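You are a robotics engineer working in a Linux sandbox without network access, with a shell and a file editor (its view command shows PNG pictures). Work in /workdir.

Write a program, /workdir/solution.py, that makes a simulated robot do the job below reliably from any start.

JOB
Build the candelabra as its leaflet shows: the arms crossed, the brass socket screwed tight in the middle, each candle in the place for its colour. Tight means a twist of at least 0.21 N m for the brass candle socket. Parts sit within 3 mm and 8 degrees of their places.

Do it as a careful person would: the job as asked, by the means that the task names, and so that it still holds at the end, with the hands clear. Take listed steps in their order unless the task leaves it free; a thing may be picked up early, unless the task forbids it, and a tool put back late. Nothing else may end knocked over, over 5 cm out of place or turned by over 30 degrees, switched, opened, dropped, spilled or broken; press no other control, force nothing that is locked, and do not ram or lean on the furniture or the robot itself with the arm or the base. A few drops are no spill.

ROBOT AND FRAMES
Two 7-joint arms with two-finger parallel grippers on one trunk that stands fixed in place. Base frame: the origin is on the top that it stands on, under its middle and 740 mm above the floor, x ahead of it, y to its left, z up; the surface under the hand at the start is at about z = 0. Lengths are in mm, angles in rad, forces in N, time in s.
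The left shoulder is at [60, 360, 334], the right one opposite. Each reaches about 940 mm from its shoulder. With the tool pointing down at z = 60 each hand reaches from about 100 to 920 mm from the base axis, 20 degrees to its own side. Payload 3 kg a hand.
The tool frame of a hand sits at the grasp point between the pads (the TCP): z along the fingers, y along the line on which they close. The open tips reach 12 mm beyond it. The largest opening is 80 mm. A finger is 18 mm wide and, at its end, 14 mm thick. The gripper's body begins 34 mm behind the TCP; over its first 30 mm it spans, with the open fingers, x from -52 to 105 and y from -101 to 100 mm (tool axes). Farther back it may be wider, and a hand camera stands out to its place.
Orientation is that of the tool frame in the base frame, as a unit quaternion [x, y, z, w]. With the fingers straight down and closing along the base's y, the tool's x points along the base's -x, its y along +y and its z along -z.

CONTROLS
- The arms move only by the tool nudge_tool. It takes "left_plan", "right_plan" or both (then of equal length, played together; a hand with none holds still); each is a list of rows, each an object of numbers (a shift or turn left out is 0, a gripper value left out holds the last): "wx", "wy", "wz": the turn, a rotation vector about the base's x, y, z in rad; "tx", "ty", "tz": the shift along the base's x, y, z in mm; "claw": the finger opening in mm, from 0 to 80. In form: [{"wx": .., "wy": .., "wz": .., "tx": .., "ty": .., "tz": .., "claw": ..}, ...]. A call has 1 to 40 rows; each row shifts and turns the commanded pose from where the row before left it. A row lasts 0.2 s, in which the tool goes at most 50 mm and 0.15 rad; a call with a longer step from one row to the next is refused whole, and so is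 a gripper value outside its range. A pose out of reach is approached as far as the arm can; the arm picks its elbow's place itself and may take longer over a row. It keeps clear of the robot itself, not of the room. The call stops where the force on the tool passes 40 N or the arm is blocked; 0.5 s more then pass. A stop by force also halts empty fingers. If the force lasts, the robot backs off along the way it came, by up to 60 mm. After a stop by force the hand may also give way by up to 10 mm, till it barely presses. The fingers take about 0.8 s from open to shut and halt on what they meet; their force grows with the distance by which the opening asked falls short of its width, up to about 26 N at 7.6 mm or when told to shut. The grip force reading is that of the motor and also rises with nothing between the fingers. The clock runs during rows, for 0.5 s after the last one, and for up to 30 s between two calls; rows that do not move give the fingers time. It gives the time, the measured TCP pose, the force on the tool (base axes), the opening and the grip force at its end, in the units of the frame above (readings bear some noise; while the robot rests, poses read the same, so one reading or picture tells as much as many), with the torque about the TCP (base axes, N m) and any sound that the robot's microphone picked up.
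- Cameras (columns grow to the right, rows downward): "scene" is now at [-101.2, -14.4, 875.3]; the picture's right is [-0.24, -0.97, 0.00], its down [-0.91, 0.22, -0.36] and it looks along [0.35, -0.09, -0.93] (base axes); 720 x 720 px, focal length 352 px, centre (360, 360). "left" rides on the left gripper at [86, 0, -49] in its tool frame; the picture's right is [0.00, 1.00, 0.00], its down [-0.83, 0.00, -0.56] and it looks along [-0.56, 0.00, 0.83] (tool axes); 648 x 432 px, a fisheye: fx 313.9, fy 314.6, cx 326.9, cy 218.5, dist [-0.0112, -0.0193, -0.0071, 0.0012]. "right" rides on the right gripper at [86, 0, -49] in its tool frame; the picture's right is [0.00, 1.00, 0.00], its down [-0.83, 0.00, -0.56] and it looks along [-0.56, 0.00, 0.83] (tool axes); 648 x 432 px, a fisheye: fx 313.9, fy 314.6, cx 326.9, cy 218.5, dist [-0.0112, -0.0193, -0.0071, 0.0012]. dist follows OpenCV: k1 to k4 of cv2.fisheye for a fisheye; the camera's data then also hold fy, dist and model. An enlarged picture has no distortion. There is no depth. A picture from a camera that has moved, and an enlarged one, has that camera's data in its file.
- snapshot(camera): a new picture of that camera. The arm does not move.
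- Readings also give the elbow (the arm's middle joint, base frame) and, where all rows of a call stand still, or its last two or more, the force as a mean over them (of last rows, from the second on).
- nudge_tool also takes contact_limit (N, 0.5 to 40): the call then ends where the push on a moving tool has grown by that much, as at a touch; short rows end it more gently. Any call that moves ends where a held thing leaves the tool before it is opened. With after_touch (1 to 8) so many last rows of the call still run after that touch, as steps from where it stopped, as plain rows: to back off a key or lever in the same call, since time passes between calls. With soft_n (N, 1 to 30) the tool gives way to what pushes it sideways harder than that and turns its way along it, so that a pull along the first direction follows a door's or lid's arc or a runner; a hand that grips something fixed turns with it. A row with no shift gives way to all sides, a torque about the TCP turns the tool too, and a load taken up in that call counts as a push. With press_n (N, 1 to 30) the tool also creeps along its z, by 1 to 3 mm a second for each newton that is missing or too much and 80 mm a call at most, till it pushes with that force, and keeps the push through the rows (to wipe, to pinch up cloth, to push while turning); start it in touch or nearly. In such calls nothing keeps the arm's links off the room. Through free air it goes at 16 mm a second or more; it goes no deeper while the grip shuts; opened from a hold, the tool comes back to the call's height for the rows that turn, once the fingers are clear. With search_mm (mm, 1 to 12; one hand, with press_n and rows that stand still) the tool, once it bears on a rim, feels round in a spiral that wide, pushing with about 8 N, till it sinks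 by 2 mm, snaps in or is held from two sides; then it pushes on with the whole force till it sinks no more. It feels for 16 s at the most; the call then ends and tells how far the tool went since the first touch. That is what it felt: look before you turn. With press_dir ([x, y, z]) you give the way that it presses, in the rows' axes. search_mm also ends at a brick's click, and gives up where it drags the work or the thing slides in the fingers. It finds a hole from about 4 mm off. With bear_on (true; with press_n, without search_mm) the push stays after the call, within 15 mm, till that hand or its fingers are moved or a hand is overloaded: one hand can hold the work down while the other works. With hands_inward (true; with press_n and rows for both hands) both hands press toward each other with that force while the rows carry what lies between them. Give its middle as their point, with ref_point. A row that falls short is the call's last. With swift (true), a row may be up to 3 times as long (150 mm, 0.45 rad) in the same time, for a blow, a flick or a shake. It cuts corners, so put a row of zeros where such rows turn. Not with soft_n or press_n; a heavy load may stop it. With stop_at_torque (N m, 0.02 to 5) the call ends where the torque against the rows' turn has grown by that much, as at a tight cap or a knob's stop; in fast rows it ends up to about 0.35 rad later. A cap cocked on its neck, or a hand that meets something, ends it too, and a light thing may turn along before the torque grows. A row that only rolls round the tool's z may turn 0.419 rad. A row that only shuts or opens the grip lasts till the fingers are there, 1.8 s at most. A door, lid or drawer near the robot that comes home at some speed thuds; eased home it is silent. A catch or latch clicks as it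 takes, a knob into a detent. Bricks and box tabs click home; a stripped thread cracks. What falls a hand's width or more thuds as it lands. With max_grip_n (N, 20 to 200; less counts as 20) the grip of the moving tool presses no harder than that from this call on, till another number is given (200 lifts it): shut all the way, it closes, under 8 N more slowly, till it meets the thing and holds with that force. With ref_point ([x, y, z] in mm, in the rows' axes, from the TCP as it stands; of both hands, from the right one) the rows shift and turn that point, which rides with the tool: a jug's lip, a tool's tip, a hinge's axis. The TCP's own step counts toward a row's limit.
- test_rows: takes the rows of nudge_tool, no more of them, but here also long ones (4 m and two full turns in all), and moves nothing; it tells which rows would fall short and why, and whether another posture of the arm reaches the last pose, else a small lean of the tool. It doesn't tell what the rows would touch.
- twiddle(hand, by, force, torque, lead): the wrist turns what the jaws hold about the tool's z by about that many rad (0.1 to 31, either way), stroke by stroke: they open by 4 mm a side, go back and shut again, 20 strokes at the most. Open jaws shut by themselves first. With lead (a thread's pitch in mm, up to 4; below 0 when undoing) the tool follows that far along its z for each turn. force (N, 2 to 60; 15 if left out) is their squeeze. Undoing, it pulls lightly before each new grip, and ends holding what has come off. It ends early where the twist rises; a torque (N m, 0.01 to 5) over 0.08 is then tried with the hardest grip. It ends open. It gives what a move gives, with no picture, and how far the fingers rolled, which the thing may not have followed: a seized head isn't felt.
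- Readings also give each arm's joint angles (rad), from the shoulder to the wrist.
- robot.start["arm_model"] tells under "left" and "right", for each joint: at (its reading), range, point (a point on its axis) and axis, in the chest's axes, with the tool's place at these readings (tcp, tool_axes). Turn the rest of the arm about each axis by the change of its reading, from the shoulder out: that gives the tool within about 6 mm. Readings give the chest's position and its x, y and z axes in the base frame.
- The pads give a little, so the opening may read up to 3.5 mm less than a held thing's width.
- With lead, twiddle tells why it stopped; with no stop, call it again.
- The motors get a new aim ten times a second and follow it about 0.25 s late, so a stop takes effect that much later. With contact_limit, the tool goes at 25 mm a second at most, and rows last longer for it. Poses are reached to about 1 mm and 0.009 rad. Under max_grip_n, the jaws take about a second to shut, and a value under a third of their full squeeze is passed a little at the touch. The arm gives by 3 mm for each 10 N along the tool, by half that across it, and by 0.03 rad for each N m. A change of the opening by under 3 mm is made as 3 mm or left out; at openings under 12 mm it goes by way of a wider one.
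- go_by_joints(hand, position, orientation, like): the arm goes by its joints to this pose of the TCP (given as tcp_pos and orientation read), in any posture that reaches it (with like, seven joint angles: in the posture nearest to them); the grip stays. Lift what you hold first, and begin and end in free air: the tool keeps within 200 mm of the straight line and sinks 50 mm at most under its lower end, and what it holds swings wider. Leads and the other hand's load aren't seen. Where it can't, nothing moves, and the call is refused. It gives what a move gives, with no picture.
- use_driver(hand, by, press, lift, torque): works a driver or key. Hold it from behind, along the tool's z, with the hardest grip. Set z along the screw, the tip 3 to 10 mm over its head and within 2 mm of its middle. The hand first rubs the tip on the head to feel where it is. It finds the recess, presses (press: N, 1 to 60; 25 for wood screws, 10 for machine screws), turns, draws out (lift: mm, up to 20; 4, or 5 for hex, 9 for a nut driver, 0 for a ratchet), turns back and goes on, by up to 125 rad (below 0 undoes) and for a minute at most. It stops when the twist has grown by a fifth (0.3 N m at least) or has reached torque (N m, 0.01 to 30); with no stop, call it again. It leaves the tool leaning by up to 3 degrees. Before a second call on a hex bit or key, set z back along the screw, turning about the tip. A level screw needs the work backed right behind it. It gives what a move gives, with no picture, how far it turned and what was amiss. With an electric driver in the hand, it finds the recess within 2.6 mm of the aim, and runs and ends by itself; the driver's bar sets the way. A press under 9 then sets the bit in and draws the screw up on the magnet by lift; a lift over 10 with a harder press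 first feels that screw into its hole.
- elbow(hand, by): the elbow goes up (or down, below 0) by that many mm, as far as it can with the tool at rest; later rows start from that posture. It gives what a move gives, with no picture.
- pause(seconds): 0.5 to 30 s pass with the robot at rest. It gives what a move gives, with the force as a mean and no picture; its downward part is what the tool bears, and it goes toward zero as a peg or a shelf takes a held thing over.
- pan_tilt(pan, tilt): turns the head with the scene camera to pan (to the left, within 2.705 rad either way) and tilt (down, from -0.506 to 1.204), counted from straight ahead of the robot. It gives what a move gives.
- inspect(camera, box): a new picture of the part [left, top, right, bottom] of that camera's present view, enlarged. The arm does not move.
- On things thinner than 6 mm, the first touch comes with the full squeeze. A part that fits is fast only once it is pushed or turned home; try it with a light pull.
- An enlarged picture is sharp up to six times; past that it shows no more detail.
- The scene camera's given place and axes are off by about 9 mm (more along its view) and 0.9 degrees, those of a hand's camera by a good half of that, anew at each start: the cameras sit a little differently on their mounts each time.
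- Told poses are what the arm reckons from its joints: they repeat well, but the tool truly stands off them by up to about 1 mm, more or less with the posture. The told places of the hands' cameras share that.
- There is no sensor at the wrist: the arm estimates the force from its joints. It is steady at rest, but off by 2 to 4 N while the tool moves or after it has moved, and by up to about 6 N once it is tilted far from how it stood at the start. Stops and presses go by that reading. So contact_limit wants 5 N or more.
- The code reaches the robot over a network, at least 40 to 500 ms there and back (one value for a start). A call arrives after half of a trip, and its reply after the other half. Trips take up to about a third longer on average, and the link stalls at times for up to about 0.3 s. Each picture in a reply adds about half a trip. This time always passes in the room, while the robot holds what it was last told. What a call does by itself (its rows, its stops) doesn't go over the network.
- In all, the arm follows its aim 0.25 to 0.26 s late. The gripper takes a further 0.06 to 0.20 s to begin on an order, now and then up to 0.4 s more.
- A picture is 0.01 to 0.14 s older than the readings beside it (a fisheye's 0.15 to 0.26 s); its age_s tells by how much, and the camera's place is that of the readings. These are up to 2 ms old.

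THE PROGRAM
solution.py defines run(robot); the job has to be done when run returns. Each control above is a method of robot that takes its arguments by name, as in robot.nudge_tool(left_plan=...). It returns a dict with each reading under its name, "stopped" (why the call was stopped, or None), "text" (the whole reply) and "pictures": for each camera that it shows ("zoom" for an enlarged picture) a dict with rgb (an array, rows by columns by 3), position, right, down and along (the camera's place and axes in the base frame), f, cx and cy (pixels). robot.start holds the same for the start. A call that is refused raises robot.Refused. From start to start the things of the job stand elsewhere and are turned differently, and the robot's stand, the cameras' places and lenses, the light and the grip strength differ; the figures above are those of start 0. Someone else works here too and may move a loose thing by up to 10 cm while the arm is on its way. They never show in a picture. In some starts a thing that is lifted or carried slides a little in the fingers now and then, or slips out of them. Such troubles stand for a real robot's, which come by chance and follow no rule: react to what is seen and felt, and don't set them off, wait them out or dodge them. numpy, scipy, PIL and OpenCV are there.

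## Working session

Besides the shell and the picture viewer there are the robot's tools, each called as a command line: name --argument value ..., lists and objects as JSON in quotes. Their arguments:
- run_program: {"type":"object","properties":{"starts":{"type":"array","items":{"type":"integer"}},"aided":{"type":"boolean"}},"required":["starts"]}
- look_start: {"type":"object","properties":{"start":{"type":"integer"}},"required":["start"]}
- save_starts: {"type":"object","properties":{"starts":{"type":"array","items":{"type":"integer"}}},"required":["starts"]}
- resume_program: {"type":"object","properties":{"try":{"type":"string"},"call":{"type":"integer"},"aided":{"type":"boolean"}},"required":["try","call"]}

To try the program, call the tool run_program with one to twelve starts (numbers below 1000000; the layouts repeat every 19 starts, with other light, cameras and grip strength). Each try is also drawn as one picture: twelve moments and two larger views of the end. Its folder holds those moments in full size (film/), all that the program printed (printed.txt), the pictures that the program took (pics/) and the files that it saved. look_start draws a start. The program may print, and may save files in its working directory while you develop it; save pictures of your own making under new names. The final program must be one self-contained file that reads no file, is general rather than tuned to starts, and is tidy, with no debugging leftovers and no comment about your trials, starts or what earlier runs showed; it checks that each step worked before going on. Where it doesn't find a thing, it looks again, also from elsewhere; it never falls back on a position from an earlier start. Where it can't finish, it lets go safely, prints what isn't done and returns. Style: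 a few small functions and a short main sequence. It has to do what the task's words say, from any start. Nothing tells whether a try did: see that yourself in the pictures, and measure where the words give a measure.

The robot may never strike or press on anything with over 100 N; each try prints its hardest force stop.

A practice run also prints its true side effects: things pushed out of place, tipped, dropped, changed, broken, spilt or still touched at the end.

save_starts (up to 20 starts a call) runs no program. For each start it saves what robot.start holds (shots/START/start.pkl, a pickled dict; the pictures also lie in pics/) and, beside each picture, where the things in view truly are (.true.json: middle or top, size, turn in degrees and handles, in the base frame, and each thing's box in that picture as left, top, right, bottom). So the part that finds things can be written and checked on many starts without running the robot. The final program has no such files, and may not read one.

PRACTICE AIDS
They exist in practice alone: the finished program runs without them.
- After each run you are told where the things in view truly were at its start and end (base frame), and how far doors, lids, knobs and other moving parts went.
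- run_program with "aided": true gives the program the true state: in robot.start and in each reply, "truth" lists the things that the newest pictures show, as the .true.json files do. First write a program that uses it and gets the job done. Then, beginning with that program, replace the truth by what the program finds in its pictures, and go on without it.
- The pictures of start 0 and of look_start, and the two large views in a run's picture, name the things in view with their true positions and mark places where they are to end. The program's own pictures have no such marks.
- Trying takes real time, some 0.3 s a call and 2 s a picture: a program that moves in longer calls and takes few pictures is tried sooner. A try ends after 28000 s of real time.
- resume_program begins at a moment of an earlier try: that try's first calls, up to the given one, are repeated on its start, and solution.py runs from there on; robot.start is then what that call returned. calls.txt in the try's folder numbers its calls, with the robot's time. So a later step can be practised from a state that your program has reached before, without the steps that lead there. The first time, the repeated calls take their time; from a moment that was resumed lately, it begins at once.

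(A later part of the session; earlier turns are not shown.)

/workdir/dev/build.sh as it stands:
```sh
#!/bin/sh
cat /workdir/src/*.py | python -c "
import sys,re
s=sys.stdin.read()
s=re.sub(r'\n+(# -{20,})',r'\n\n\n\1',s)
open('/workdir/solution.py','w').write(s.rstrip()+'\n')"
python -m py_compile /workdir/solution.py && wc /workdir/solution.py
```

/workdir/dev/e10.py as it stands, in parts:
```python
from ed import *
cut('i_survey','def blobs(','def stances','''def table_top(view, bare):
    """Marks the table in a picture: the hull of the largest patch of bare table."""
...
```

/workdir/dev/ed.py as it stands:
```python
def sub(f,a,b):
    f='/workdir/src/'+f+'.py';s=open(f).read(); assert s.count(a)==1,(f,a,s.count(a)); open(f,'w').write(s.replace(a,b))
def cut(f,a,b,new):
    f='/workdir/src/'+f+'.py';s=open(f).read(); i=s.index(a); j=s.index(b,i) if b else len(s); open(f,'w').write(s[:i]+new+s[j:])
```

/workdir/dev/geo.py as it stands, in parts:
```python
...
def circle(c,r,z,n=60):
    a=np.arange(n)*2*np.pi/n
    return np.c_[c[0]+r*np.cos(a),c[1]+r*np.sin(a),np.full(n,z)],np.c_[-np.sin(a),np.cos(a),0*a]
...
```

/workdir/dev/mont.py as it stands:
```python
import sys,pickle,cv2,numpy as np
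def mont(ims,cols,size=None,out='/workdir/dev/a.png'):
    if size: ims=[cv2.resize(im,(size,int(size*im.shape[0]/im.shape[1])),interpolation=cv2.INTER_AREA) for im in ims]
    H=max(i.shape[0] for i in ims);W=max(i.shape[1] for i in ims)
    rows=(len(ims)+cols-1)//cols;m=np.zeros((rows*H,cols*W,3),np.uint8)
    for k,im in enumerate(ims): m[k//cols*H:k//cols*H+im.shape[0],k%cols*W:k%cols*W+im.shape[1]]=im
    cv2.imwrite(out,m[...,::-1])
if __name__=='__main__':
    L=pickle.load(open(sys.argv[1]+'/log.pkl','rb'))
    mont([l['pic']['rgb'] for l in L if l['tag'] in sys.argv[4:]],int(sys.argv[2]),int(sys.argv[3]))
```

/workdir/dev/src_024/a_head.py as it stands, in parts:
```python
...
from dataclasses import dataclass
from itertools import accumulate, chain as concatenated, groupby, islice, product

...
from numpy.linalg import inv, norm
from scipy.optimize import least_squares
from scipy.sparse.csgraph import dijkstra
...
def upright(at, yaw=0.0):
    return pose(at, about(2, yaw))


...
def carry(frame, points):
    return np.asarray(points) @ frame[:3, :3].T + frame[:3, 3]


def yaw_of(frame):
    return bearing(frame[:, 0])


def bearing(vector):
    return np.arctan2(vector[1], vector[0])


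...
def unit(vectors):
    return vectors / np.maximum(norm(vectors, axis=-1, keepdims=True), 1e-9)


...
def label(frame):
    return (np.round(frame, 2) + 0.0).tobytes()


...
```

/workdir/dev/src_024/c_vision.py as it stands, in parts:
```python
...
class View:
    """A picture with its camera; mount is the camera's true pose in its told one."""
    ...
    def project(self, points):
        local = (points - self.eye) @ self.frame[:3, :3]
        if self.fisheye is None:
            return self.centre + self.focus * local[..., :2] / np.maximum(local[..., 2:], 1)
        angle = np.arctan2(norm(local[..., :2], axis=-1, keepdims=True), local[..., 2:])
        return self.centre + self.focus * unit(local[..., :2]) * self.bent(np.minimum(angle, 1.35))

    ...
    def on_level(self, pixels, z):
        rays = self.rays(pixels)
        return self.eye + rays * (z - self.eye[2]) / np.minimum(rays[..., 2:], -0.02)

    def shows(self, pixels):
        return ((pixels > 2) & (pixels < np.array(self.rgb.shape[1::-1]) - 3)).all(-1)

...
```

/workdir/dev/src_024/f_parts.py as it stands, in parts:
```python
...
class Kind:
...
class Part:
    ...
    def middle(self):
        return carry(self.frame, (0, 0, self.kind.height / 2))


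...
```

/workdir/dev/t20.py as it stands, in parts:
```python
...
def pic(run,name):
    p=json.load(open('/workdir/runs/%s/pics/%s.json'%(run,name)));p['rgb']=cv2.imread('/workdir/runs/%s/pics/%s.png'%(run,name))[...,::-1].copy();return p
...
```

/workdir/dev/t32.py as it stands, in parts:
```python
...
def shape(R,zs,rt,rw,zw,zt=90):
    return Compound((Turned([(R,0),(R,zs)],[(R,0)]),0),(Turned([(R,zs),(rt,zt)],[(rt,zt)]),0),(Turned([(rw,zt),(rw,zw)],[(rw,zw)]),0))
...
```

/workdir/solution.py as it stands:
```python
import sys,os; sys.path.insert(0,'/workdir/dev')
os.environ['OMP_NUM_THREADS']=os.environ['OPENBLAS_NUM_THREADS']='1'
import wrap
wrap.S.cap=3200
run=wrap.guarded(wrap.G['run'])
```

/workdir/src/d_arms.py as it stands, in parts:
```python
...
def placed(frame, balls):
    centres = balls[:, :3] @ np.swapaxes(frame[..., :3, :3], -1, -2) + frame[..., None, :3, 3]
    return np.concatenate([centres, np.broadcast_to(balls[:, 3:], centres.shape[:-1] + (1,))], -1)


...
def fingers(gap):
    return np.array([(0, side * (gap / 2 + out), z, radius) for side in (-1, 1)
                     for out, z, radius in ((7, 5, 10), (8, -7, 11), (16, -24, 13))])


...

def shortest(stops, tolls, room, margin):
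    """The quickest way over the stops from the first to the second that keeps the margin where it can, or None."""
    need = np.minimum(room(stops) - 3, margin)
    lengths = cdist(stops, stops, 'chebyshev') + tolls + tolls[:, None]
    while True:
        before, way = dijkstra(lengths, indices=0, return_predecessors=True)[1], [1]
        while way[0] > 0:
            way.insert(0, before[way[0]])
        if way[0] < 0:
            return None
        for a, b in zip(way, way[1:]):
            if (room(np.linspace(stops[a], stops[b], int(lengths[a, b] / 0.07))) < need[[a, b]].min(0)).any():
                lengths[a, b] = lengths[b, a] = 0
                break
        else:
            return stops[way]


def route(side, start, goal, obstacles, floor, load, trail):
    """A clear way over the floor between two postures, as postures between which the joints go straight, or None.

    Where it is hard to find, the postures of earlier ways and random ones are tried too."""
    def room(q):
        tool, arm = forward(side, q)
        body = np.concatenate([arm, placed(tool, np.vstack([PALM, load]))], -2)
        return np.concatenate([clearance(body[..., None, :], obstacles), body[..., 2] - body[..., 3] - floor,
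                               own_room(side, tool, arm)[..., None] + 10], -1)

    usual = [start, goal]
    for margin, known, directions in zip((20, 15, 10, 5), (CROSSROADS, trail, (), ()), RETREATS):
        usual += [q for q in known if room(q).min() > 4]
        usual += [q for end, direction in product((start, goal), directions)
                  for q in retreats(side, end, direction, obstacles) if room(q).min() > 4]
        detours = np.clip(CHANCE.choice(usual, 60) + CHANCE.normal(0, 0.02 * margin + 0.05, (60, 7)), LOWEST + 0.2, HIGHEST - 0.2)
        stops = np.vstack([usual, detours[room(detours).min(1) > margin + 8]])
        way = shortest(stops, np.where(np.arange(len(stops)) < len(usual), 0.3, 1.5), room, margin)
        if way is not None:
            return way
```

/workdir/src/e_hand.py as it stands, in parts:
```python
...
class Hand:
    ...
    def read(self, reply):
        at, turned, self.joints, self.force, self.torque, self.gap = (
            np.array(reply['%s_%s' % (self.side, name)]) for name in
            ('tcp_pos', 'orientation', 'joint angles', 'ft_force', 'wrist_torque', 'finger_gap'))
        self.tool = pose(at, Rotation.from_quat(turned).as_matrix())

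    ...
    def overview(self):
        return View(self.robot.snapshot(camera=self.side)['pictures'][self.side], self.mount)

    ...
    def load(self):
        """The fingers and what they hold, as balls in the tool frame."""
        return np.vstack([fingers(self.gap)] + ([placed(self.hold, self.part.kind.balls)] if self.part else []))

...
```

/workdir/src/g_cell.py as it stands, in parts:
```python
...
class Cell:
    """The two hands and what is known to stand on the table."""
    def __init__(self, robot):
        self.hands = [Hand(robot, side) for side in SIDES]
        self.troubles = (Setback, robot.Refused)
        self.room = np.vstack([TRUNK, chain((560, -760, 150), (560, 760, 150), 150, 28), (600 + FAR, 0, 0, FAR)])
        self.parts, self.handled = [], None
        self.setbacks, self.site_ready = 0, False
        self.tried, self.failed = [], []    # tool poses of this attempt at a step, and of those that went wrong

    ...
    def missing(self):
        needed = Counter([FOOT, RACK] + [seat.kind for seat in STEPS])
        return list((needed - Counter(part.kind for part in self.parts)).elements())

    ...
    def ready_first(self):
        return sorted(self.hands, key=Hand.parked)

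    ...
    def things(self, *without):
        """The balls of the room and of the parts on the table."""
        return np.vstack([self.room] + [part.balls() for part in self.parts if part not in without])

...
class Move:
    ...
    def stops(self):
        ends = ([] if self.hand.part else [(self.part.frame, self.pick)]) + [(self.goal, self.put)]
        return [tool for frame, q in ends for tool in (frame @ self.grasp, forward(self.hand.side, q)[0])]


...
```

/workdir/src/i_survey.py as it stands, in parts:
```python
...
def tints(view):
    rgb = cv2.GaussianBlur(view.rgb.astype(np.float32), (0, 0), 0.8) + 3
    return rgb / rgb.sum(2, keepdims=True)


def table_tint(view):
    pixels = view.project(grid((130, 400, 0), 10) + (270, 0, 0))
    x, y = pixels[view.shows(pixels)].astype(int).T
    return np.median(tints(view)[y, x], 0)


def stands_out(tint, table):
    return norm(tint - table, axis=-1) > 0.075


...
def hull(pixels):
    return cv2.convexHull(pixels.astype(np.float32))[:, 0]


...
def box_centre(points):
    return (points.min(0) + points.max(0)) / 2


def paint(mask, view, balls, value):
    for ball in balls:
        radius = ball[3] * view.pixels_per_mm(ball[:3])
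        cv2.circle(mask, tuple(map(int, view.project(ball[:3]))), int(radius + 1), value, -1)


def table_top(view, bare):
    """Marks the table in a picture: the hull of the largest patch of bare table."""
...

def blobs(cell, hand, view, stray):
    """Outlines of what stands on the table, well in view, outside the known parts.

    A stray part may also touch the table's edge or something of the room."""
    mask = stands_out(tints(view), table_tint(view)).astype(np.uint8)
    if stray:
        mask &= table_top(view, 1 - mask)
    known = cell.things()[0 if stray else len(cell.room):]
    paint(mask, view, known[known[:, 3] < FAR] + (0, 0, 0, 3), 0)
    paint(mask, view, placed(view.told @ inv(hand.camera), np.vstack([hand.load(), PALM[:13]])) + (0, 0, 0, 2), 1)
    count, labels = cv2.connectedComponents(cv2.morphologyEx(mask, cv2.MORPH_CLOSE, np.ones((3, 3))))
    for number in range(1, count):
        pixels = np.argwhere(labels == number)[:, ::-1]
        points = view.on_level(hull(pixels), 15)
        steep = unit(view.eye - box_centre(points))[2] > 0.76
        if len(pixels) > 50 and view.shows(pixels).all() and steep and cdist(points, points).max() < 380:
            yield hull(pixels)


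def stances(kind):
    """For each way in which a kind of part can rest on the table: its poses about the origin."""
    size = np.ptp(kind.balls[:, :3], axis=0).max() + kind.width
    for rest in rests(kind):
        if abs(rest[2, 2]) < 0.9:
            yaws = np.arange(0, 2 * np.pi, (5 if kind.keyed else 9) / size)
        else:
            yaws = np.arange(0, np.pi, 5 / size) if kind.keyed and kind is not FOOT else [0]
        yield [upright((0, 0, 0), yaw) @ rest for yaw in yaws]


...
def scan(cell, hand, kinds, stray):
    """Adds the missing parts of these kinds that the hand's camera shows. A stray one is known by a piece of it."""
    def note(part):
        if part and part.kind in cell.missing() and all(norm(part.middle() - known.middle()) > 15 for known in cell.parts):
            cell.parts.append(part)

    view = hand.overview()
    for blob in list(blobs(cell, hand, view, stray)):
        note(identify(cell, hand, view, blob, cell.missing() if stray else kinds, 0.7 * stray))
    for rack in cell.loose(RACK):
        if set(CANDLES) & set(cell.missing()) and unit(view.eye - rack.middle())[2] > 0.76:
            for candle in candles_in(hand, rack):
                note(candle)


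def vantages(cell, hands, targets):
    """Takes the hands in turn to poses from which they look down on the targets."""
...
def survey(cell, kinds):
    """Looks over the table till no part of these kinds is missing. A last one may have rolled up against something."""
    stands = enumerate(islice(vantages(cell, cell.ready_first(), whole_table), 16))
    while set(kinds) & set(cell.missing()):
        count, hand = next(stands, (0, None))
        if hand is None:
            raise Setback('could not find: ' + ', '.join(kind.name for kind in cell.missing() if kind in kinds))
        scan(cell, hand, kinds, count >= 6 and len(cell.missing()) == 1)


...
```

```bash
cd /workdir/dev; python - <<'E'
from ed import *
sub('d_arms','''    while True:
        before, way =''','''    for _ in range(300):
        before, way =''')
E
printf '7\n3\n' | xargs -P 2 -I{} sh -c 'OMP_NUM_THREADS=1 timeout 560 python -u rnd.py {} > rnd/{}.txt 2>&1'; cat rnd/7.txt rnd/3.txt | cut -c1-150; ./build.sh
```

```text
== 7
  rehearse [392. 123.] 2.29 1.15
  rehearse [392. 123.] -2.42 0.99
  travel failed relocate left [ 32.24 129.76  61.65] [ 0.23 -0.68  1.75  2.87 -2.11 -0.2   0.49] [-0.83  0.87  1.38  2.88 -1.02  1.13  0.87]
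Setback: no clear way for the left arm
  travel failed park left [ 32.24 129.76  61.65] [ 0.23 -0.68  1.75  2.87 -2.11 -0.2   0.49] [-0.95 -0.5   0.    2.35  0.    0.3   0.  ]
Setback: no clear way for the left arm
  travel failed park left [ 32.24 129.76  61.65] [ 0.23 -0.68  1.75  2.87 -2.11 -0.2   0.49] [-0.95 -0.5   0.    2.35  0.    0.3   0.  ]
Setback: no clear way for the left arm
  travel failed park left [ 32.24 129.76  61.65] [ 0.23 -0.68  1.75  2.87 -2.11 -0.2   0.49] [-0.95 -0.5   0.    2.35  0.    0.3   0.  ]
Setback: no clear way for the left arm
  travel failed park left [ 32.24 129.76  61.65] [ 0.23 -0.68  1.75  2.87 -2.11 -0.2   0.49] [-0.95 -0.5   0.    2.35  0.    0.3   0.  ]
Setback: no clear way for the left arm
  travel failed park left [ 32.24 129.76  61.65] [ 0.23 -0.68  1.75  2.87 -2.11 -0.2   0.49] [-0.95 -0.5   0.    2.35  0.    0.3   0.  ]
Setback: no clear way for the left arm
  travel failed park left [ 32.24 129.76  61.65] [ 0.23 -0.68  1.75  2.87 -2.11 -0.2   0.49] [-0.95 -0.5   0.    2.35  0.    0.3   0.  ]
Setback: no clear way for the left arm
  travel failed park left [ 32.24 129.76  61.65] [ 0.23 -0.68  1.75  2.87 -2.11 -0.2   0.49] [-0.95 -0.5   0.    2.35  0.    0.3   0.  ]
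Setback: no clear way for the left arm
  travel failed park left [ 32.24 129.76  61.65] [ 0.23 -0.68  1.75  2.87 -2.11 -0.2   0.49] [-0.95 -0.5   0.    2.35  0.    0.3   0.  ]
Setback: no clear way for the left arm
  travel failed park left [ 32.24 129.76  61.65] [ 0.23 -0.68  1.75  2.87 -2.11 -0.2   0.49] [-0.95 -0.5   0.    2.35  0.    0.3   0.  ]
Setback: no clear way for the left arm
  travel failed park left [ 32.24 129.76  61.65] [ 0.23 -0.68  1.75  2.87 -2.11 -0.2   0.49] [-0.95 -0.5   0.    2.35  0.    0.3   0.  ]
Setback: no clear way for the left arm
  travel failed park left [ 32.24 129.76  61.65] [ 0.23 -0.68  1.75  2.87 -2.11 -0.2   0.49] [-0.95 -0.5   0.    2.35  0.    0.3   0.  ]
Setback: no clear way for the left arm
Not done (gave up after twelve tries): long bead, long arm, round bead, short arm, brass collar, drip pan, brass socket, drip pan, drip pan, drip pan,
  aside short arm [ 33. 129.] -> [170. 180.]  
   
   END 7 placed 0 sim 82 s, cpu 546 s
      hits
== 3
  rehearse [ 140. -105.] -1.44 inf
  rehearse [ 140. -105.] 0.14 inf
  rehearse [ 270. -140.] 0.0 1.28
  aside foot [ 140. -105.] -> [ 270. -140.]  
  rehearse [ 270. -140.] -2.62 2.31
  rehearse [ 270. -140.] -1.05 0.98
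 1866 10935 84953 /workdir/solution.py
```

```bash
cd /workdir/dev; python - <<'E'
from ed import *
cut('d_arms','def shortest','def route','''def shortest(stops, tolls, room, margin):
    """The quickest way over the stops from the first to the second that keeps the margin where it can, or None."""
    need = np.minimum(room(stops) - 3, margin)
    lengths = cdist(stops, stops, 'chebyshev') + tolls + tolls[:, None]

    @cache
    def blocked(a, b):
        path = np.linspace(stops[a], stops[b], int(lengths[a, b] / 0.07))
        return any((room(some) < need[[a, b]].min(0)).any() for some in (path[2::6], path))

    while True:
        before, way = dijkstra(lengths, indices=0, return_predecessors=True)[1], [1]
        while way[0] > 0:
            way.insert(0, before[way[0]])
        if way[0] < 0:
            return None
        leg = next((leg for leg in zip(way, way[1:]) if blocked(*leg)), None)
        if leg is None:
            return stops[way]
        lengths[leg] = lengths[leg[::-1]] = 0


''')
sub('a_head','from itertools','from functools import cache\nfrom itertools')
E
printf '7\n3\n' | xargs -P 2 -I{} sh -c 'OMP_NUM_THREADS=1 timeout 400 python -u rnd.py {} > rnd/{}.txt 2>&1'; cat rnd/7.txt rnd/3.txt | cut -c1-150|uniq|head -50; ./build.sh
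```

```text
== 7
  rehearse [392. 123.] 2.29 1.15
  rehearse [392. 123.] -2.42 0.99
  aside short arm [ 33. 129.] -> [190. 100.]  
  aside drip pan [416.  24.] -> [390. -80.]  
  aside brass socket [283. 345.] -> [350. 400.]  
  stroke ('left', np.float64(-2.88), np.float64(4.6))
   l0.4 r1.0 l1.0 r0.8 r2.3 r0.4 l3.3 l0.7 l0.8 l1.7 r2.0 l1.2 l0.7 r3.4 r2.9 l1.6 l0.4 l2.2 l0.7 l1.1
   END 7 placed 20 sim 1080 s, cpu 56 s
      hits
== 3
  rehearse [ 140. -105.] -1.44 inf
  rehearse [ 140. -105.] 0.14 inf
  rehearse [ 270. -140.] 0.0 1.28
  aside foot [ 140. -105.] -> [ 270. -140.]  
  rehearse [ 270. -140.] -2.62 2.31
  rehearse [ 270. -140.] -1.05 0.98
  aside round bead [-7. 76.] -> [310.  80.]  
  drag short arm [ 52. 175.] -> [192. 175.] 3.8
  aside short arm [ 52. 175.] -> [192. 175.]  
  aside drip pan [ 186. -229.] -> [390.  60.]  
  drag drip pan [ 129. -257.] -> [ 269. -327.] 2.9
  aside drip pan [ 129. -257.] -> [ 269. -327.]  
  aside brass socket [577. 254.] -> [573. 400.] lies 
  aside brass socket [573. 400.] -> [570. 120.]  
  stroke ('left', np.float64(-2.88), np.float64(4.5))
  aside drip pan [ 319. -377.] -> [330.  60.]  
   l0.4 l2.5 l0.7 l2.5 l2.8 l0.4 l0.4 l1.1 l2.8 r2.9 l1.7 l0.7 l1.4 r1.8 l2.6 l2.4 l0.9 l1.0 l0.7 l1.0
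   END 3 placed 20 sim 1261 s, cpu 153 s
      hits
 1871 10954 85086 /workdir/solution.py
```

run_program --starts '[133,143]'

```text
start 133: the program ran to its end; ended at 1248 s after 943 calls; force stops 0; side effects: none; picture: runs/025_start133/film.png
truly, at the start (base frame, mm): candelabra foot middle [366.0, -228.0, 67.0], turned -71.0 degrees; long wooden bead middle [294.0, 277.0, 17.0], turned -40.0 degrees; long candle arm middle [254.0, 0.0, 13.0], turned -6.0 degrees; round wooden bead middle [251.0, -154.0, 13.0], turned 72.0 degrees; short candle arm middle [567.0, 180.0, 13.0], turned -128.0 degrees; brass collar middle [514.0, -45.0, 6.0], turned -167.0 degrees; drip pan middle [179.0, -148.0, 5.0], turned 23.0 degrees; drip pan middle [204.0, -335.0, 5.0], turned 81.0 degrees; silver candle socket middle [576.0, -142.0, 20.0], turned 11.0 degrees; drip pan middle [285.0, -600.0, 5.0], turned 72.0 degrees; silver candle socket middle [429.0, -392.0, 20.0], turned -42.0 degrees; silver candle socket middle [331.0, -403.0, 20.0], turned 121.0 degrees; drip pan middle [177.0, -228.0, 5.0], turned -89.0 degrees; silver candle socket middle [220.0, -441.0, 20.0], turned 13.0 degrees; red dinner candle middle [452.0, 149.0, 50.0], turned -97.0 degrees; cream dinner candle middle [464.0, 241.0, 50.0], turned -97.0 degrees
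truly, at the end (base frame, mm): candelabra foot middle [366.0, -229.0, 67.0], turned -72.0 degrees; long wooden bead middle [366.0, -229.0, 47.0], turned -162.0 degrees; long candle arm middle [366.0, -229.0, 76.0], turned -74.0 degrees; round wooden bead middle [366.0, -229.0, 86.0], turned 40.0 degrees; short candle arm middle [366.0, -229.0, 111.0], turned -169.0 degrees; brass collar middle [366.0, -229.0, 114.0], turned 144.0 degrees; drip pan middle [366.0, -229.0, 124.0], turned 3.0 degrees; drip pan middle [393.0, -324.0, 77.0], turned 67.0 degrees; silver candle socket middle [393.0, -325.0, 96.0], turned 28.0 degrees; drip pan middle [299.0, -242.0, 112.0], turned 83.0 degrees; silver candle socket middle [432.0, -216.0, 131.0], turned 46.0 degrees; drip pan middle [339.0, -132.0, 77.0], turned 79.0 degrees; silver candle socket middle [299.0, -242.0, 131.0], turned 56.0 degrees; drip pan middle [433.0, -216.0, 112.0], turned 102.0 degrees; silver candle socket middle [338.0, -132.0, 96.0], turned 74.0 degrees; red dinner candle middle [366.0, -228.0, 186.0], turned -78.0 degrees

start 143: the program ran to its end; ended at 1302 s after 980 calls; force stops 0; side effects: none; picture: runs/025_start143/film.png
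truly, at the start (base frame, mm): candelabra foot middle [196.0, -193.0, 67.0], turned 143.0 degrees; long wooden bead middle [232.0, -58.0, 17.0], turned -106.0 degrees; long candle arm middle [255.0, 130.0, 13.0], turned -90.0 degrees; round wooden bead middle [481.0, -185.0, 13.0], turned -56.0 degrees; short candle arm middle [333.0, 88.0, 13.0], turned -63.0 degrees; brass collar middle [356.0, 287.0, 6.0], turned -176.0 degrees; drip pan middle [147.0, -40.0, 5.0], turned 32.0 degrees; drip pan middle [384.0, -580.0, 5.0], turned -179.0 degrees; silver candle socket middle [453.0, -85.0, 20.0], turned -113.0 degrees; silver candle socket middle [320.0, -213.0, 20.0], turned -158.0 degrees; drip pan middle [390.0, -280.0, 5.0], turned -90.0 degrees; silver candle socket middle [265.0, -413.0, 20.0], turned -157.0 degrees; drip pan middle [408.0, -175.0, 5.0], turned 170.0 degrees; silver candle socket middle [441.0, -491.0, 20.0], turned 79.0 degrees; red dinner candle middle [450.0, 114.0, 50.0], turned -85.0 degrees; cream dinner candle middle [443.0, 205.0, 50.0], turned -85.0 degrees
truly, at the end (base frame, mm): candelabra foot middle [267.0, -143.0, 67.0], turned 163.0 degrees; long wooden bead middle [268.0, -143.0, 47.0], turned -107.0 degrees; long candle arm middle [267.0, -143.0, 76.0], turned -19.0 degrees; round wooden bead middle [268.0, -143.0, 86.0], turned -24.0 degrees; short candle arm middle [267.0, -143.0, 111.0], turned -104.0 degrees; brass collar middle [268.0, -142.0, 114.0], turned -39.0 degrees; drip pan middle [173.0, -110.0, 77.0], turned 117.0 degrees; drip pan middle [362.0, -175.0, 77.0], turned -48.0 degrees; silver candle socket middle [173.0, -110.0, 96.0], turned -26.0 degrees; drip pan middle [250.0, -209.0, 112.0], turned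 -14.0 degrees; silver candle socket middle [362.0, -174.0, 96.0], turned -101.0 degrees; drip pan middle [268.0, -143.0, 124.0], turned -120.0 degrees; silver candle socket middle [251.0, -208.0, 131.0], turned 19.0 degrees; drip pan middle [285.0, -77.0, 112.0], turned -174.0 degrees; silver candle socket middle [284.0, -77.0, 131.0], turned 141.0 degrees; red dinner candle middle [268.0, -142.0, 186.0], turned -166.0 degrees
Setback: the long arm slipped out of the fingers
Setback: the drip pan slipped out of the fingers
```

View /workdir/runs/025_start143/film.png

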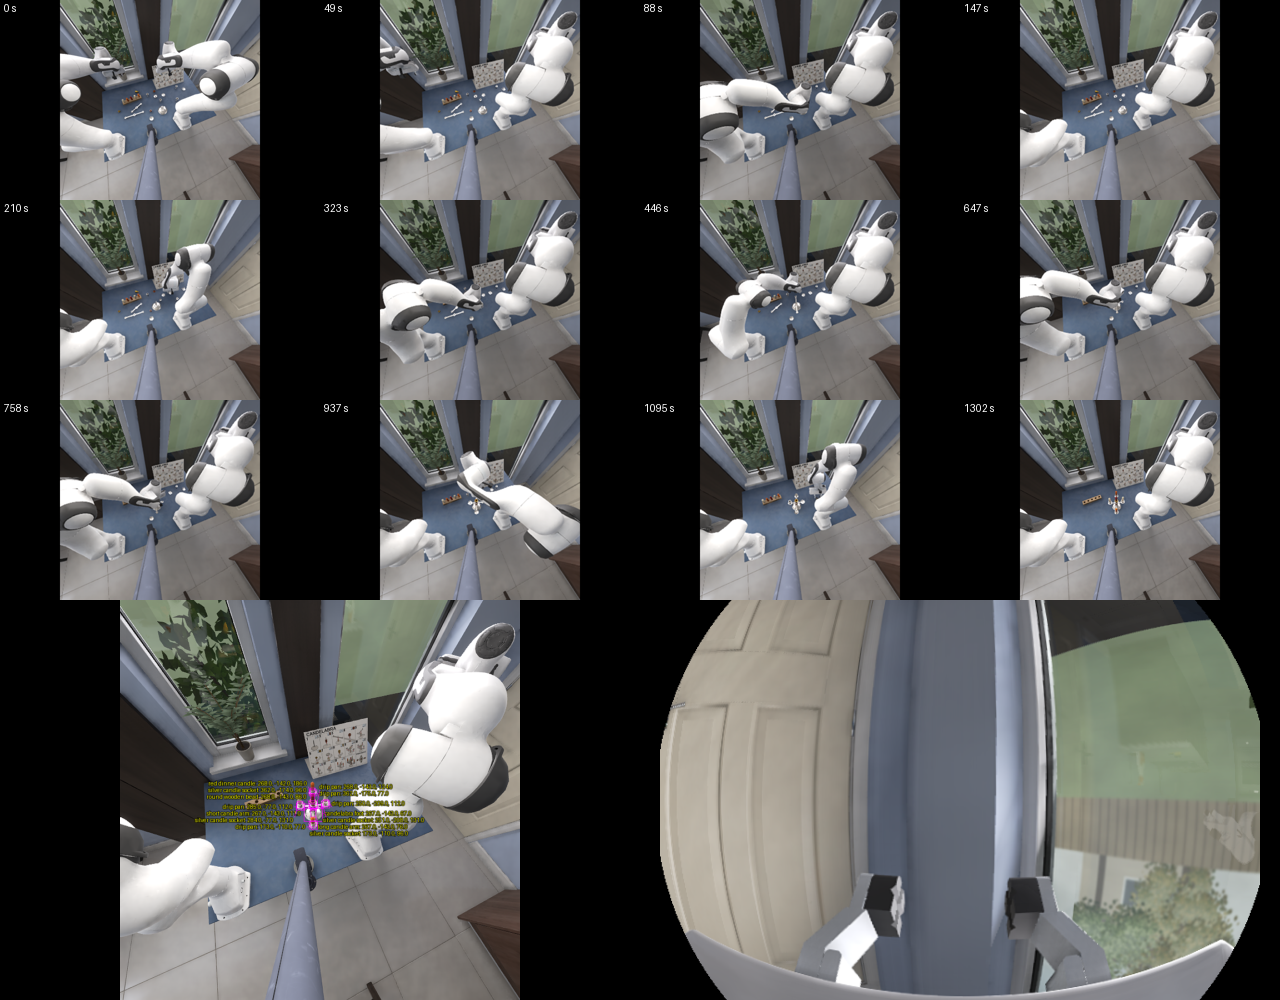

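```bash
cd /workdir; ls runs/025_start143 runs/025_start143/film; cp -r src dev/src_025; cp solution.py dev/solution_025.py
```

```text
runs/025_start143:
calls.txt
film
film.png
pics
printed.txt
solution.py

runs/025_start143/film:
00_0s.png
01_49s.png
02_88s.png
03_147s.png
04_210s.png
05_323s.png
06_446s.png
07_647s.png
08_758s.png
09_937s.png
10_1095s.png
11_1302s.png
```

```bash
cd /workdir/runs; for d in 01[6-9]_* 02[0-4]_*; do [ -f $d/log.txt ] || continue; grep -B1 -E "PRINT Setback: the .* slipped" $d/log.txt | grep -v '^--' >/dev/null; done; python - <<'E'
import glob,re
n=0
for f in sorted(glob.glob('/workdir/runs/02[0-4]_*/log.txt')+glob.glob('/workdir/runs/01[5-9]_*/log.txt')):
    L=open(f).read().split('\n');n+=1
    for i,l in enumerate(L):
        if 'PRINT' in l and 'slipped' in l:
            j=max(k for k in range(i) if 'claw=0' in L[k])
            seq=[x for x in L[j+1:i] if '->' in x and ('nudge' in x or 'go_by' in x) and 'claw' not in x]
            pos=lambda x:re.search(r'-> \[([^\]]*)\]',x).group(1)
            print(f.split('/')[3],l.split('the ')[1][:13],'calls',len(seq),'dt %.1f'%(float(seq[-1].split('|')[0].split()[1])-float(L[j].split('|')[0].split()[1])),'from',pos(L[j]),'at',pos(seq[-1]),'left' if 'left the tool' in seq[-1] else '')
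print(n)
E
```

```text
017_start1 short arm sli calls 3 dt 5.7 from 301.4, 474.0, 14.1 at 308.0, 702.1, 151.0 left
017_start1 silver socket calls 1 dt 1.5 from 340.7, -98.7, 29.1 at 340.4, -98.1, 73.3 left
017_start1 silver socket calls 1 dt 1.4 from 231.5, 1.0, 29.2 at 231.7, 1.0, 73.7 left
017_start4 drip pan slip calls 4 dt 10.7 from 396.2, -445.2, 14.4 at 557.1, -177.5, 131.2 left
019_start21 brass collar  calls 1 dt 1.9 from 178.5, 451.6, 15.5 at 178.3, 452.2, 60.3 left
019_start21 short arm sli calls 2 dt 3.5 from 573.9, 237.2, 14.2 at 481.5, 73.3, 165.6 left
019_start22 long bead sli calls 5 dt 12.8 from 568.3, 483.2, 23.9 at 220.5, 59.5, 133.5 left
021_start40 long arm slip calls 1 dt 1.8 from 219.2, 166.0, 14.7 at 219.1, 165.3, 59.0 left
021_start40 red candle sl calls 1 dt 1.5 from 440.9, 251.4, 75.0 at 441.3, 251.5, 118.6 left
021_start40 red candle sl calls 1 dt 1.6 from 569.8, 256.8, 69.9 at 569.7, 257.5, 114.5 left
021_start41 brass collar  calls 2 dt 5.7 from 373.9, 448.2, 13.5 at 609.8, 376.1, 339.9 left
021_start41 silver socket calls 1 dt 1.8 from 460.5, -251.3, 29.4 at 460.2, -251.6, 74.0 left
021_start42 brass collar  calls 1 dt 1.4 from 393.2, 302.9, 13.3 at 392.9, 303.3, 57.9 left
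021_start43 drip pan slip calls 2 dt 3.2 from 230.9, 0.1, 14.1 at 306.4, -1.3, 114.6 left
021_start43 silver socket calls 2 dt 3.5 from 250.7, 21.3, 29.2 at 339.4, 21.0, 141.1 left
021_start43 silver socket calls 1 dt 1.6 from 328.9, 25.5, 17.2 at 328.4, 25.0, 61.8 left
021_start44 brass collar  calls 2 dt 2.3 from 464.5, 333.4, 14.2 at 464.3, 333.4, 59.1 left
021_start44 drip pan slip calls 3 dt 5.0 from 263.2, -365.4, 14.6 at 395.5, -278.2, 94.6 left
021_start45 short arm sli calls 1 dt 1.7 from 242.5, 330.6, 17.1 at 242.0, 330.5, 61.6 left
021_start47 brass socket  calls 1 dt 1.3 from 509.6, 240.6, 28.8 at 509.6, 240.8, 73.2 left
022_start51 drip pan slip calls 1 dt 1.6 from 210.1, 0.4, 14.9 at 210.3, 0.4, 59.2 left
022_start60 brass socket  calls 1 dt 1.3 from 409.5, -139.4, 28.7 at 409.6, -139.1, 73.7 left
023_start103 long arm slip calls 2 dt 2.6 from 486.8, 60.0, 13.8 at 487.0, 60.5, 58.6 left
023_start103 silver socket calls 1 dt 1.6 from 335.1, -234.0, 28.7 at 335.1, -233.6, 73.3 left
023_start103 silver socket calls 2 dt 4.6 from 313.9, -311.5, 29.3 at 343.0, -156.1, 170.9 left
023_start103 silver socket calls 2 dt 3.4 from 406.6, -424.1, 28.8 at 421.5, -351.5, 116.6 left
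023_start103 orange candle calls 1 dt 1.7 from 355.6, 248.5, 75.0 at 355.3, 248.8, 120.1 left
023_start109 long arm slip calls 1 dt 1.5 from 291.2, 180.9, 14.2 at 292.0, 181.4, 57.8 left
023_start109 long arm slip calls 1 dt 1.5 from 290.8, 183.3, 14.5 at 290.5, 183.2, 59.6 left
024_start120 drip pan slip calls 2 dt 3.5 from 470.6, -79.7, 13.9 at 335.9, -98.2, 183.5 left
024_start124 short arm sli calls 3 dt 4.3 from 282.8, 75.6, 13.9 at 272.1, -138.0, 221.3 left
77
```

```bash
cd /workdir/dev; cat load.py t20.py t37.py w; ls ../runs/024_start124/pics | head -20; ls ../runs/024_start124/pics | wc -l; ls ../runs/024_start124/ck; grep -E "PRINT|blob" ../runs/024_start124/log.txt | tail -42 | cut -c1-150
```

```text
import glob,sys,pickle,numpy as np,cv2,types
sys.path.insert(0,'/workdir/dev')
from mont import mont
np.set_printoptions(suppress=True,precision=2,linewidth=170)
for f in sorted(glob.glob('/workdir/src/*.py')): exec(compile(open(f).read(),f,'exec'),globals())
def overlay(view,items,size=None,crop=None):
    im=view.rgb.copy()
    for (shape,frame),col in zip(items,[(0,255,0),(255,0,255),(255,255,0),(0,255,255)]*9):
        for u in model_edges(shape,frame,view)[2]: cv2.circle(im,(int(u[0]*16),int(u[1]*16)),24,col,-1,cv2.LINE_AA,4)
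    return im
def mountof(m): return pose(m[:3],turn(m[3:]))
def log(run):
    L=[];f=open('/workdir/runs/%s/log.pkl'%run,'rb')
    while f.peek(1): L.append(pickle.load(f))
    if isinstance(L[0],list): L=L[0]
    for l in L:
        l['pic']['rgb']=cv2.imdecode(l['pic']['jpg'],1);v=View(l['pic'],np.eye(4));l['mount']=inv(v.told)@l['frame'];l['view']=View(l['pic'],l['mount'])
    return L
from load import *
import json
def pic(run,name):
    p=json.load(open('/workdir/runs/%s/pics/%s.json'%(run,name)));p['rgb']=cv2.imread('/workdir/runs/%s/pics/%s.png'%(run,name))[...,::-1].copy();return p
if __name__=='__main__':
  print(open('/workdir/runs/017_start12/pics/013_zoom.json').read()[:600])
class H:
    def __init__(s,z): s.z=z
    def look(s,*a): return s.z
def pairs(run):
    names=sorted(os.path.basename(f)[:-4] for f in glob.glob('/workdir/runs/%s/pics/*.png'%run))
    ov=None
    for n in names[3:]:
        if n.endswith('zoom'): yield ov,n
        else: ov=n
import os
from mock import *
import mock
def cell_at(run,n):
    k=int(run.split('start')[1]);paths=sorted(glob.glob('/workdir/runs/%s/ck/*.pkl'%run),key=lambda p:int(p.split('/')[-1][:-4]))
    p=next(p for p in paths if int(p.split('/')[-1][:-4])>=n);st=pickle.load(open(p,'rb'));r=Fake(k);c=Cell(r);r.cell=c;c.room=st['room']
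    c.parts=[Part(getattr(mock,n),f,None if s is None else STEPS[s]) for n,f,s in st['parts']]
    for h in c.hands:
        r.q[h.side]=PARKED;r.tool[h.side]=forward(h.side,PARKED)[0];h.read(r.reply());h.aim=h.tool
    return c
def ht(T): return np.array([np.arctan2(T[0,1]*-1,T[1,1]),np.arcsin(np.clip(T[2,0],-1,1))*-1])
if __name__=='__main__':
  for run,n,at in(('022_start51',802,(457,-24)),('022_start52',131,(37,143)),('022_start56',445,(387,-59)),('022_start56',209,(161,-380)),('022_start56',306,(287,-83)),('022_start57',792,(616,-153)),('022_start59',1312,(367,-104)),('022_start67',100,(92,-465)),('022_start53',1122,(138,320))):
    c=cell_at(run,n);p=min(c.parts,key=lambda p:norm(p.middle()[:2]-at));t=time.time()
    print(run,p.kind.name,p.middle().round(),'lean %.2f'%lean_of(p.frame),'pick %.1f'%pick_cost(c,p,TILTS,c.hands),'handholds',[len(picks(c,h,p,handholds(p))) for h in c.hands],end=' ')
    m=plan_towing(c,p);print(m and (m.hand.side,round(float(m.cost),1),ht(p.frame@m.grasp),(m.goal-p.frame)[:2,3]),'%.0f s'%(time.time()-t))
#!/bin/bash
# w run from to [width] : very compact log
awk -v a=${2:-0} -v b=${3:-99999} '$1+0>=a && $1+0<=b' /workdir/runs/$1/log.txt | grep -v "blob\|tint\|candles_in" | sed 's/ T \[[^]]*\]//; s/  */ /g; s/\[ /[/g; s/ \]/]/g; s/position=//; s/contact_limit/cl/; s/rows=[0-9]* //; s/ -\?0\. -\?0\. -\?0\.\]/]/; s/by=\[0 0 0 0 0 0\] //; s/stopped in row/row/; s/^ \?\([0-9]*\) [0-9.]*|/\1/; s/nudge //; s/ yaw -\?0.000//; s/ lean 0.000//; s/ pic [0-9]*//; s/,//g; s/go_by_joints/go/; s/ (left hand)//; s/ (right hand)//' | cut -c1-${4:-170}
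000_left.json
000_left.png
000_right.json
000_right.png
000_scene.json
000_scene.png
010_right.json
010_right.png
013_right.json
013_right.png
014_zoom.json
014_zoom.png
015_zoom.json
015_zoom.png
016_zoom.json
016_zoom.png
017_zoom.json
017_zoom.png
018_zoom.json
018_zoom.png
1096
1009.pkl
1121.pkl
1223.pkl
1326.pkl
160.pkl
345.pkl
371.pkl
39.pkl
482.pkl
586.pkl
700.pkl
801.pkl
904.pkl
1258 1644.7|    blob [-9.51  6.4 ] 0.0 None
1259 1644.7|    blob [ 388.03 -117.69] 0.0 None
1265 1655.7|    blob [ 61.68 444.52] 0.7 None
1266 1655.7|    blob [ 67.42 277.75] 0.7 None
1270 1659.2|    blob [ 58.68 450.01] 0.7 None
1274 1664.1|    blob [ 60.51 272.38] 0.7 None
1281 1674.1|    blob [  59.75 -269.45] 0.7 None
1282 1674.1|    blob [ 375.14 -104.84] 0.7 None
1283 1674.1|    blob [ 347.55 -183.68] 0.7 None
1287 1681.8|    blob [  60.74 -274.29] 0.7 None
1288 1681.8|    blob [  62.75 -442.6 ] 0.7 None
1292 1686.5|    blob [  1.07 -38.58] 0.7 None
1293 1686.5|    blob [ 394.09 -106.73] 0.7 None
1300 1704.7|    blob [ 376.76 -118.55] 0.7 None
1301 1704.7|    blob [ 62.27 267.25] 0.7 None
1305 1711.2|    blob [ 62.6  272.56] 0.7 None
1306 1711.2|    blob [ 63.85 442.28] 0.7 None
1310 1716.1|    blob [ 50.36 269.16] 0.7 None
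1316 1725.8|    blob [  67.54 -277.49] 0.7 None
1317 1725.8|    blob [372.42 -91.9 ] 0.7 None
1326 1746.1| PRINT Setback: the short arm is not in its place
1338 1758.1|    blob [ 377.  -118.3] 0.0 None
1345 1768.3|    blob [ 4.6  24.62] 0.0 None
1346 1768.3|    blob [ 1.64 10.91] 0.0 None
1352 1779.5|    blob [371.94 -92.18] 0.0 None
1356 1784.0|    blob [ 492.33 -788.77] 0.0 None
1360 1788.9|    blob [ 358.06 -166.31] 0.0 None
1361 1788.9|    blob [381.08 -97.39] 0.0 None
1371 1805.3|    blob [ 62.14 445.13] 0.7 None
1375 1810.0|    blob [ 55.43 273.32] 0.7 None
1376 1810.0|    blob [31.75 31.59] 0.7 None
1383 1821.1|    blob [ 348.63 -159.95] 0.7 None
1384 1821.1|    blob [377.55 -96.21] 0.7 None
1391 1833.9|    blob [ 37.89 -30.04] 0.7 None
1397 1843.0|    blob [ 67.68 277.01] 0.7 None
1401 1846.6|    blob [ 57.05 449.93] 0.7 None
1405 1851.3|    blob [ 59.77 270.68] 0.7 None
1412 1861.1|    blob [  59.6  -269.25] 0.7 None
1413 1861.1|    blob [ 375.06 -104.65] 0.7 None
1414 1861.1|    blob [ 347.12 -184.16] 0.7 None
1424 1880.2| PRINT Setback: the short arm is not in its place
1424 1880.2| PRINT Not done (gave up after twelve tries): short arm, brass collar, drip pan, brass socket, drip pan, drip pan, drip pan, drip pan, sil
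```

```bash
cd /workdir/dev; ls ../runs/024_start124/pics | grep -E "(left|right).png" | tr '\n' ' ' | cut -c1-900; ./w 024_start124 335 372 130 | grep -E "PRINT|fit|CHECK"
```

```text
000_left.png 000_right.png 010_right.png 013_right.png 1005_left.png 1010_left.png 1014_left.png 1021_right.png 1027_right.png 1032_right.png 1040_left.png 1045_left.png 1050_left.png 1058_right.png 1081_left.png 1091_left.png 1094_left.png 1101_right.png 1112_right.png 1117_right.png 1125_left.png 1128_left.png 1131_left.png 1139_right.png 1145_right.png 1148_right.png 114_right.png 1154_left.png 1159_left.png 1164_left.png 1171_right.png 1195_left.png 1198_left.png 1201_left.png 1207_right.png 1212_right.png 1215_right.png 1224_left.png 1229_left.png 1234_left.png 1240_right.png 1247_right.png 1251_right.png 1260_left.png 1263_left.png 1267_left.png 1275_right.png 127_left.png 1299_left.png 1302_left.png 1305_left.png 1313_right.png 1318_right.png 1321_right.png 1329_left.png 1334_left.png 1338_left.png 1345_right.png 1352_right.png 1357_right.png 1365_left.png 1370_left.png 1375_left.
337 fit sighted ROUND_BEAD [270.68 -138.83 72.99] yaw -0.320 lean 0.004 moved [0.16 0.41 0.09] seen 0.66
345 fit locate SHORT_ARM [325.14 73.89 0.01] yaw 2.116 moved [-8.12 -13.78 0.01] seen 0.03
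345 PRINT Setback: the short arm is not where it was
345 CHECKPOINT 345 recover
349 fit fit_foot peg [270.67 -139.39 -1.5] yaw -0.320 lean 0.005 moved [0.15 -0.15 -1.5] seen 0.49
353 fit orient_arm LONG_ARM [270.18 -139.38 63.94] yaw -0.283 moved [-0.49 0.01 0.04] seen 0.53
364 fit locate SHORT_ARM [282.99 76.27 0.08] yaw 2.082 moved [0.5 0.05 0.08] seen 0.52
371 PRINT Setback: the short arm slipped out of the fingers
371 CHECKPOINT 371 recover
```

```bash
cd /workdir/dev; python - <<'E'
from ed import *
cut('i_survey','def blobs','def stances','''def foreground(view, on_table):
    mask = stands_out(tints(view), table_tint(view)).astype(np.uint8)
    return mask & table_top(view, 1 - mask) if on_table else mask


def blobs(cell, view, stray):
    """Outlines of what stands on the table, well in view, outside the known parts.

    A stray part may also touch the table's edge or something of the room."""
    mask = foreground(view, stray)
    paint(mask, view, cell.things()[0 if stray else len(cell.room):], 0)
    paint(mask, view, view.cover, 1)
    count, labels = cv2.connectedComponents(cv2.morphologyEx(mask, cv2.MORPH_CLOSE, np.ones((3, 3))))
    for number in range(1, count):
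        pixels = np.argwhere(labels == number)[:, ::-1]
        points = view.on_level(hull(pixels), 15)
        steep = unit(view.eye - box_centre(points))[2] > 0.76
        if len(pixels) > 50 and view.shows(pixels).all() and steep and cdist(points, points).max() < 380:
            yield hull(pixels)


def lump(cell):
    """The points that fill the largest unknown thing on the table, as all pictures of the survey outline it."""
    points, bare, filled = np.moveaxis(np.mgrid[-40:720:3, -750:700:3, 6:40:8], 0, -1), 0, 0
    for view in cell.views:
        mask = foreground(view, True)
        paint(mask, view, np.vstack([cell.things(), view.cover]), 2)
        marks = cv2.remap(mask, view.project(points).astype(np.float32).reshape(len(points), -1, 2), None,
                          cv2.INTER_NEAREST, borderValue=2).reshape(points.shape[:3])
        bare, filled = bare + (marks == 0), filled + (marks == 1)
    labels = ndimage.label(filled > 2 + 2 * bare, np.ones((3, 3, 3)))[0]
    sizes = np.bincount(labels[..., 0].ravel(), minlength=2)[1:]
    return points[labels == 1 + sizes.argmax()] if sizes.max() > 15 else None


def stand_in(points):
    """A part of no known kind that fills the points."""
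    centre = box_centre(points) * (1, 1, 0)
    frame = upright(centre, bearing(np.linalg.eigh(np.cov(points[:, :2].T))[1][:, 1]))
    local = carry(inv(frame), points)
    length, width = 2 * abs(local[:, :2]).max(0) + 4
    ends = ((10 - length / 2, 0, 4), (length / 2 - 10, 0, 4)) * bool(length > 1.6 * width or length > 60)
    balls = np.insert(local[::len(local) // 40 + 1], 3, 5, 1)
    return Part(Kind('stray part', None, balls, 18, min(width if ends else length, 60), 11, None, bool(ends), ends), frame)


''')
sub('i_survey','''    for ball in balls:
        radius = ball[3] * view''','''    for ball in balls[balls[:, 3] < FAR]:
        radius = (ball[3] + 3) * view''')
sub('i_survey','''    view = hand.overview()
    for blob in list(blobs(cell, hand, view, stray)):''','''    view = hand.overview()
    view.cover = placed(hand.tool, np.vstack([hand.load(), PALM[:13]]))
    cell.views.append(view)
    for blob in list(blobs(cell, view, stray)):''')
sub('i_survey','''    stands = enumerate(islice(vantages(cell, cell.ready_first(), whole_table), 16))
    while set(kinds) & set(cell.missing()):
        count, hand = next(stands, (0, None))
''','''    stands, cell.views = islice(vantages(cell, cell.ready_first(), whole_table), 16), []
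    while set(kinds) & set(cell.missing()):
        hand = next(stands, None)
''')
sub('i_survey','count >= 6 and','len(cell.views) >= 6 and')
sub('g_cell','self.parts, self.handled = [], None','self.parts, self.handled, self.views = [], None, []')
sub('a_head','from scipy.optimize','from scipy import ndimage\nfrom scipy.optimize')
E
cat > t63.py <<'E'
from t20 import *
import types
def cell_of(run,n,drop=None):
    st=pickle.load(open('/workdir/runs/%s/ck/%d.pkl'%(run,n),'rb'));c=Cell.__new__(Cell);c.room=st['room']
    c.parts=[Part(globals()[k],f,None if s is None else STEPS[s]) for k,f,s in st['parts']];c.st=st;return c
def views(c,run,a,b):
    c.views=[]
    for f in glob.glob('/workdir/runs/%s/pics/*t.png'%run):
        name=os.path.basename(f)[:-4];n,side=name.split('_')
        if a<=int(n)<=b:
            h=c.st['hands'][side=='left'];v=View(pic(run,name),h['mount']);v.cover=placed(v.told@inv(h['camera']),np.vstack([fingers(45),PALM[:13]]));c.views.append(v)
def show(c,pts,at):
    ims=[]
    for v in c.views:
        u=v.project(at)
        if not v.shows(u): continue
        im=cv2.resize(v.rgb,None,fx=3,fy=3,interpolation=cv2.INTER_CUBIC)
        for p in pts[::3]: cv2.circle(im,tuple(map(int,v.project(p)*3+1)),1,(0,255,0) if p[2]<8 else (255,0,0),-1)
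        im=cv2.copyMakeBorder(im,200,200,200,200,0);x,y=(u*3).astype(int);ims.append(im[y:y+400,x:x+400])
    ims=ims[:6]+[0*ims[0]]*(6-len(ims));cv2.imwrite('a.png',np.vstack([np.hstack(ims[:3]),np.hstack(ims[3:6])])[...,::-1])
if __name__=='__main__':
    import time
    run='024_start124';c=cell_of(run,1121);views(c,run,1000,1100);print(len(c.views),[k.name for k in c.missing()]);t=time.time()
    pts=lump(c);print(time.time()-t,len(pts),pts.min(0),pts.max(0));p=stand_in(pts);print(p.frame[:3,3],yaw_of(p.frame),p.kind.width,p.kind.ends);show(c,pts,p.middle())
E
python t63.py
```

```text
13 ['short arm']
1.537992238998413 3483 [ 545 -339    6] [ 701 -198   38]
[ 623.  -268.5    0. ] 2.576831479139416 60 ((np.float64(-95.62047633452767), 0, 4), (np.float64(95.62047633452767), 0, 4))
```

View /workdir/dev/a.png

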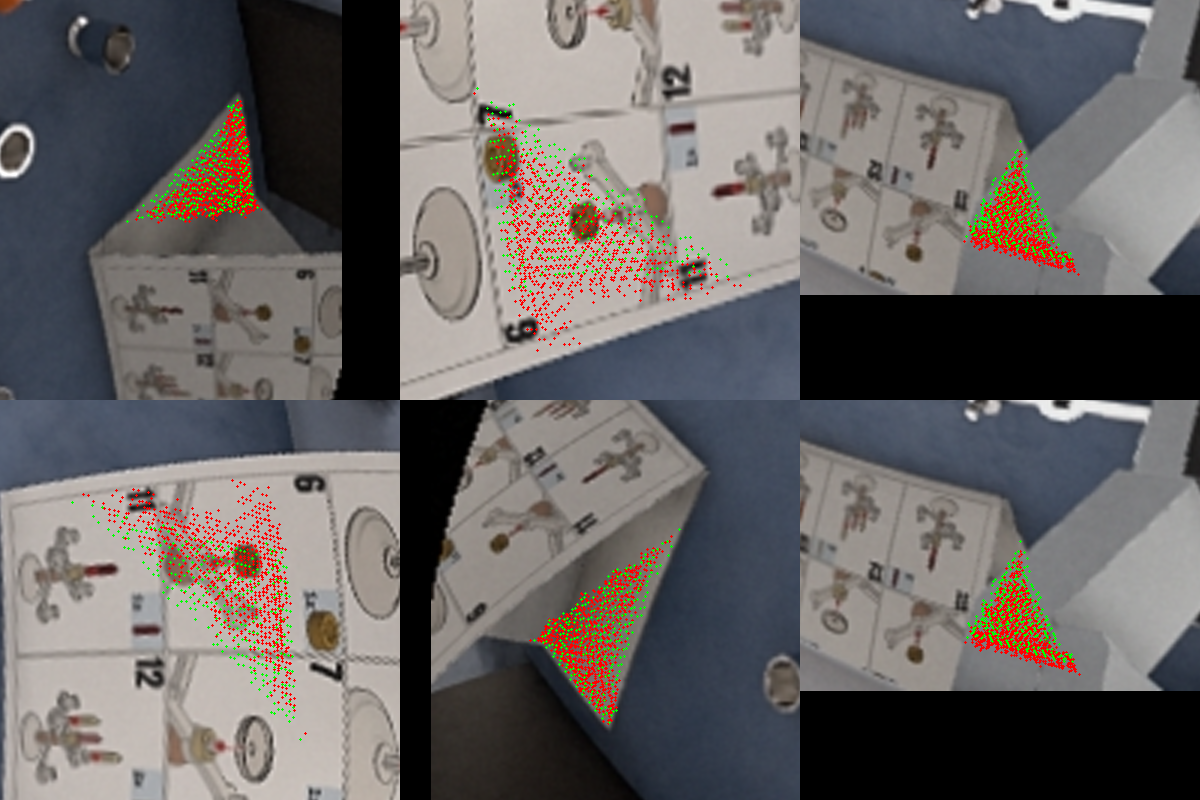

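```bash
cd /workdir/dev; python - <<'E'
from ed import *
sub('i_survey','''    labels = ndimage.label(filled > 2 + 2 * bare, np.ones((3, 3, 3)))[0]
''','''    solid = filled > 2 + 2 * bare
    solid[solid] = (cdist(points[solid, :2], cell.room[:, :2]) - cell.room[:, 3]).min(1) > 10
    labels = ndimage.label(solid, np.ones((3, 3, 3)))[0]
''')
E
python t63.py
```

```text
13 ['short arm']Traceback (most recent call last):
  File "/workdir/dev/t63.py", line 24, in <module>
    pts=lump(c);print(time.time()-t,len(pts),pts.min(0),pts.max(0));p=stand_in(pts);print(p.frame[:3,3],yaw_of(p.frame),p.kind.width,p.kind.ends);show(c,pts,p.middle())
                                    ~~~^^^^^
TypeError: object of type 'NoneType' has no len()
```

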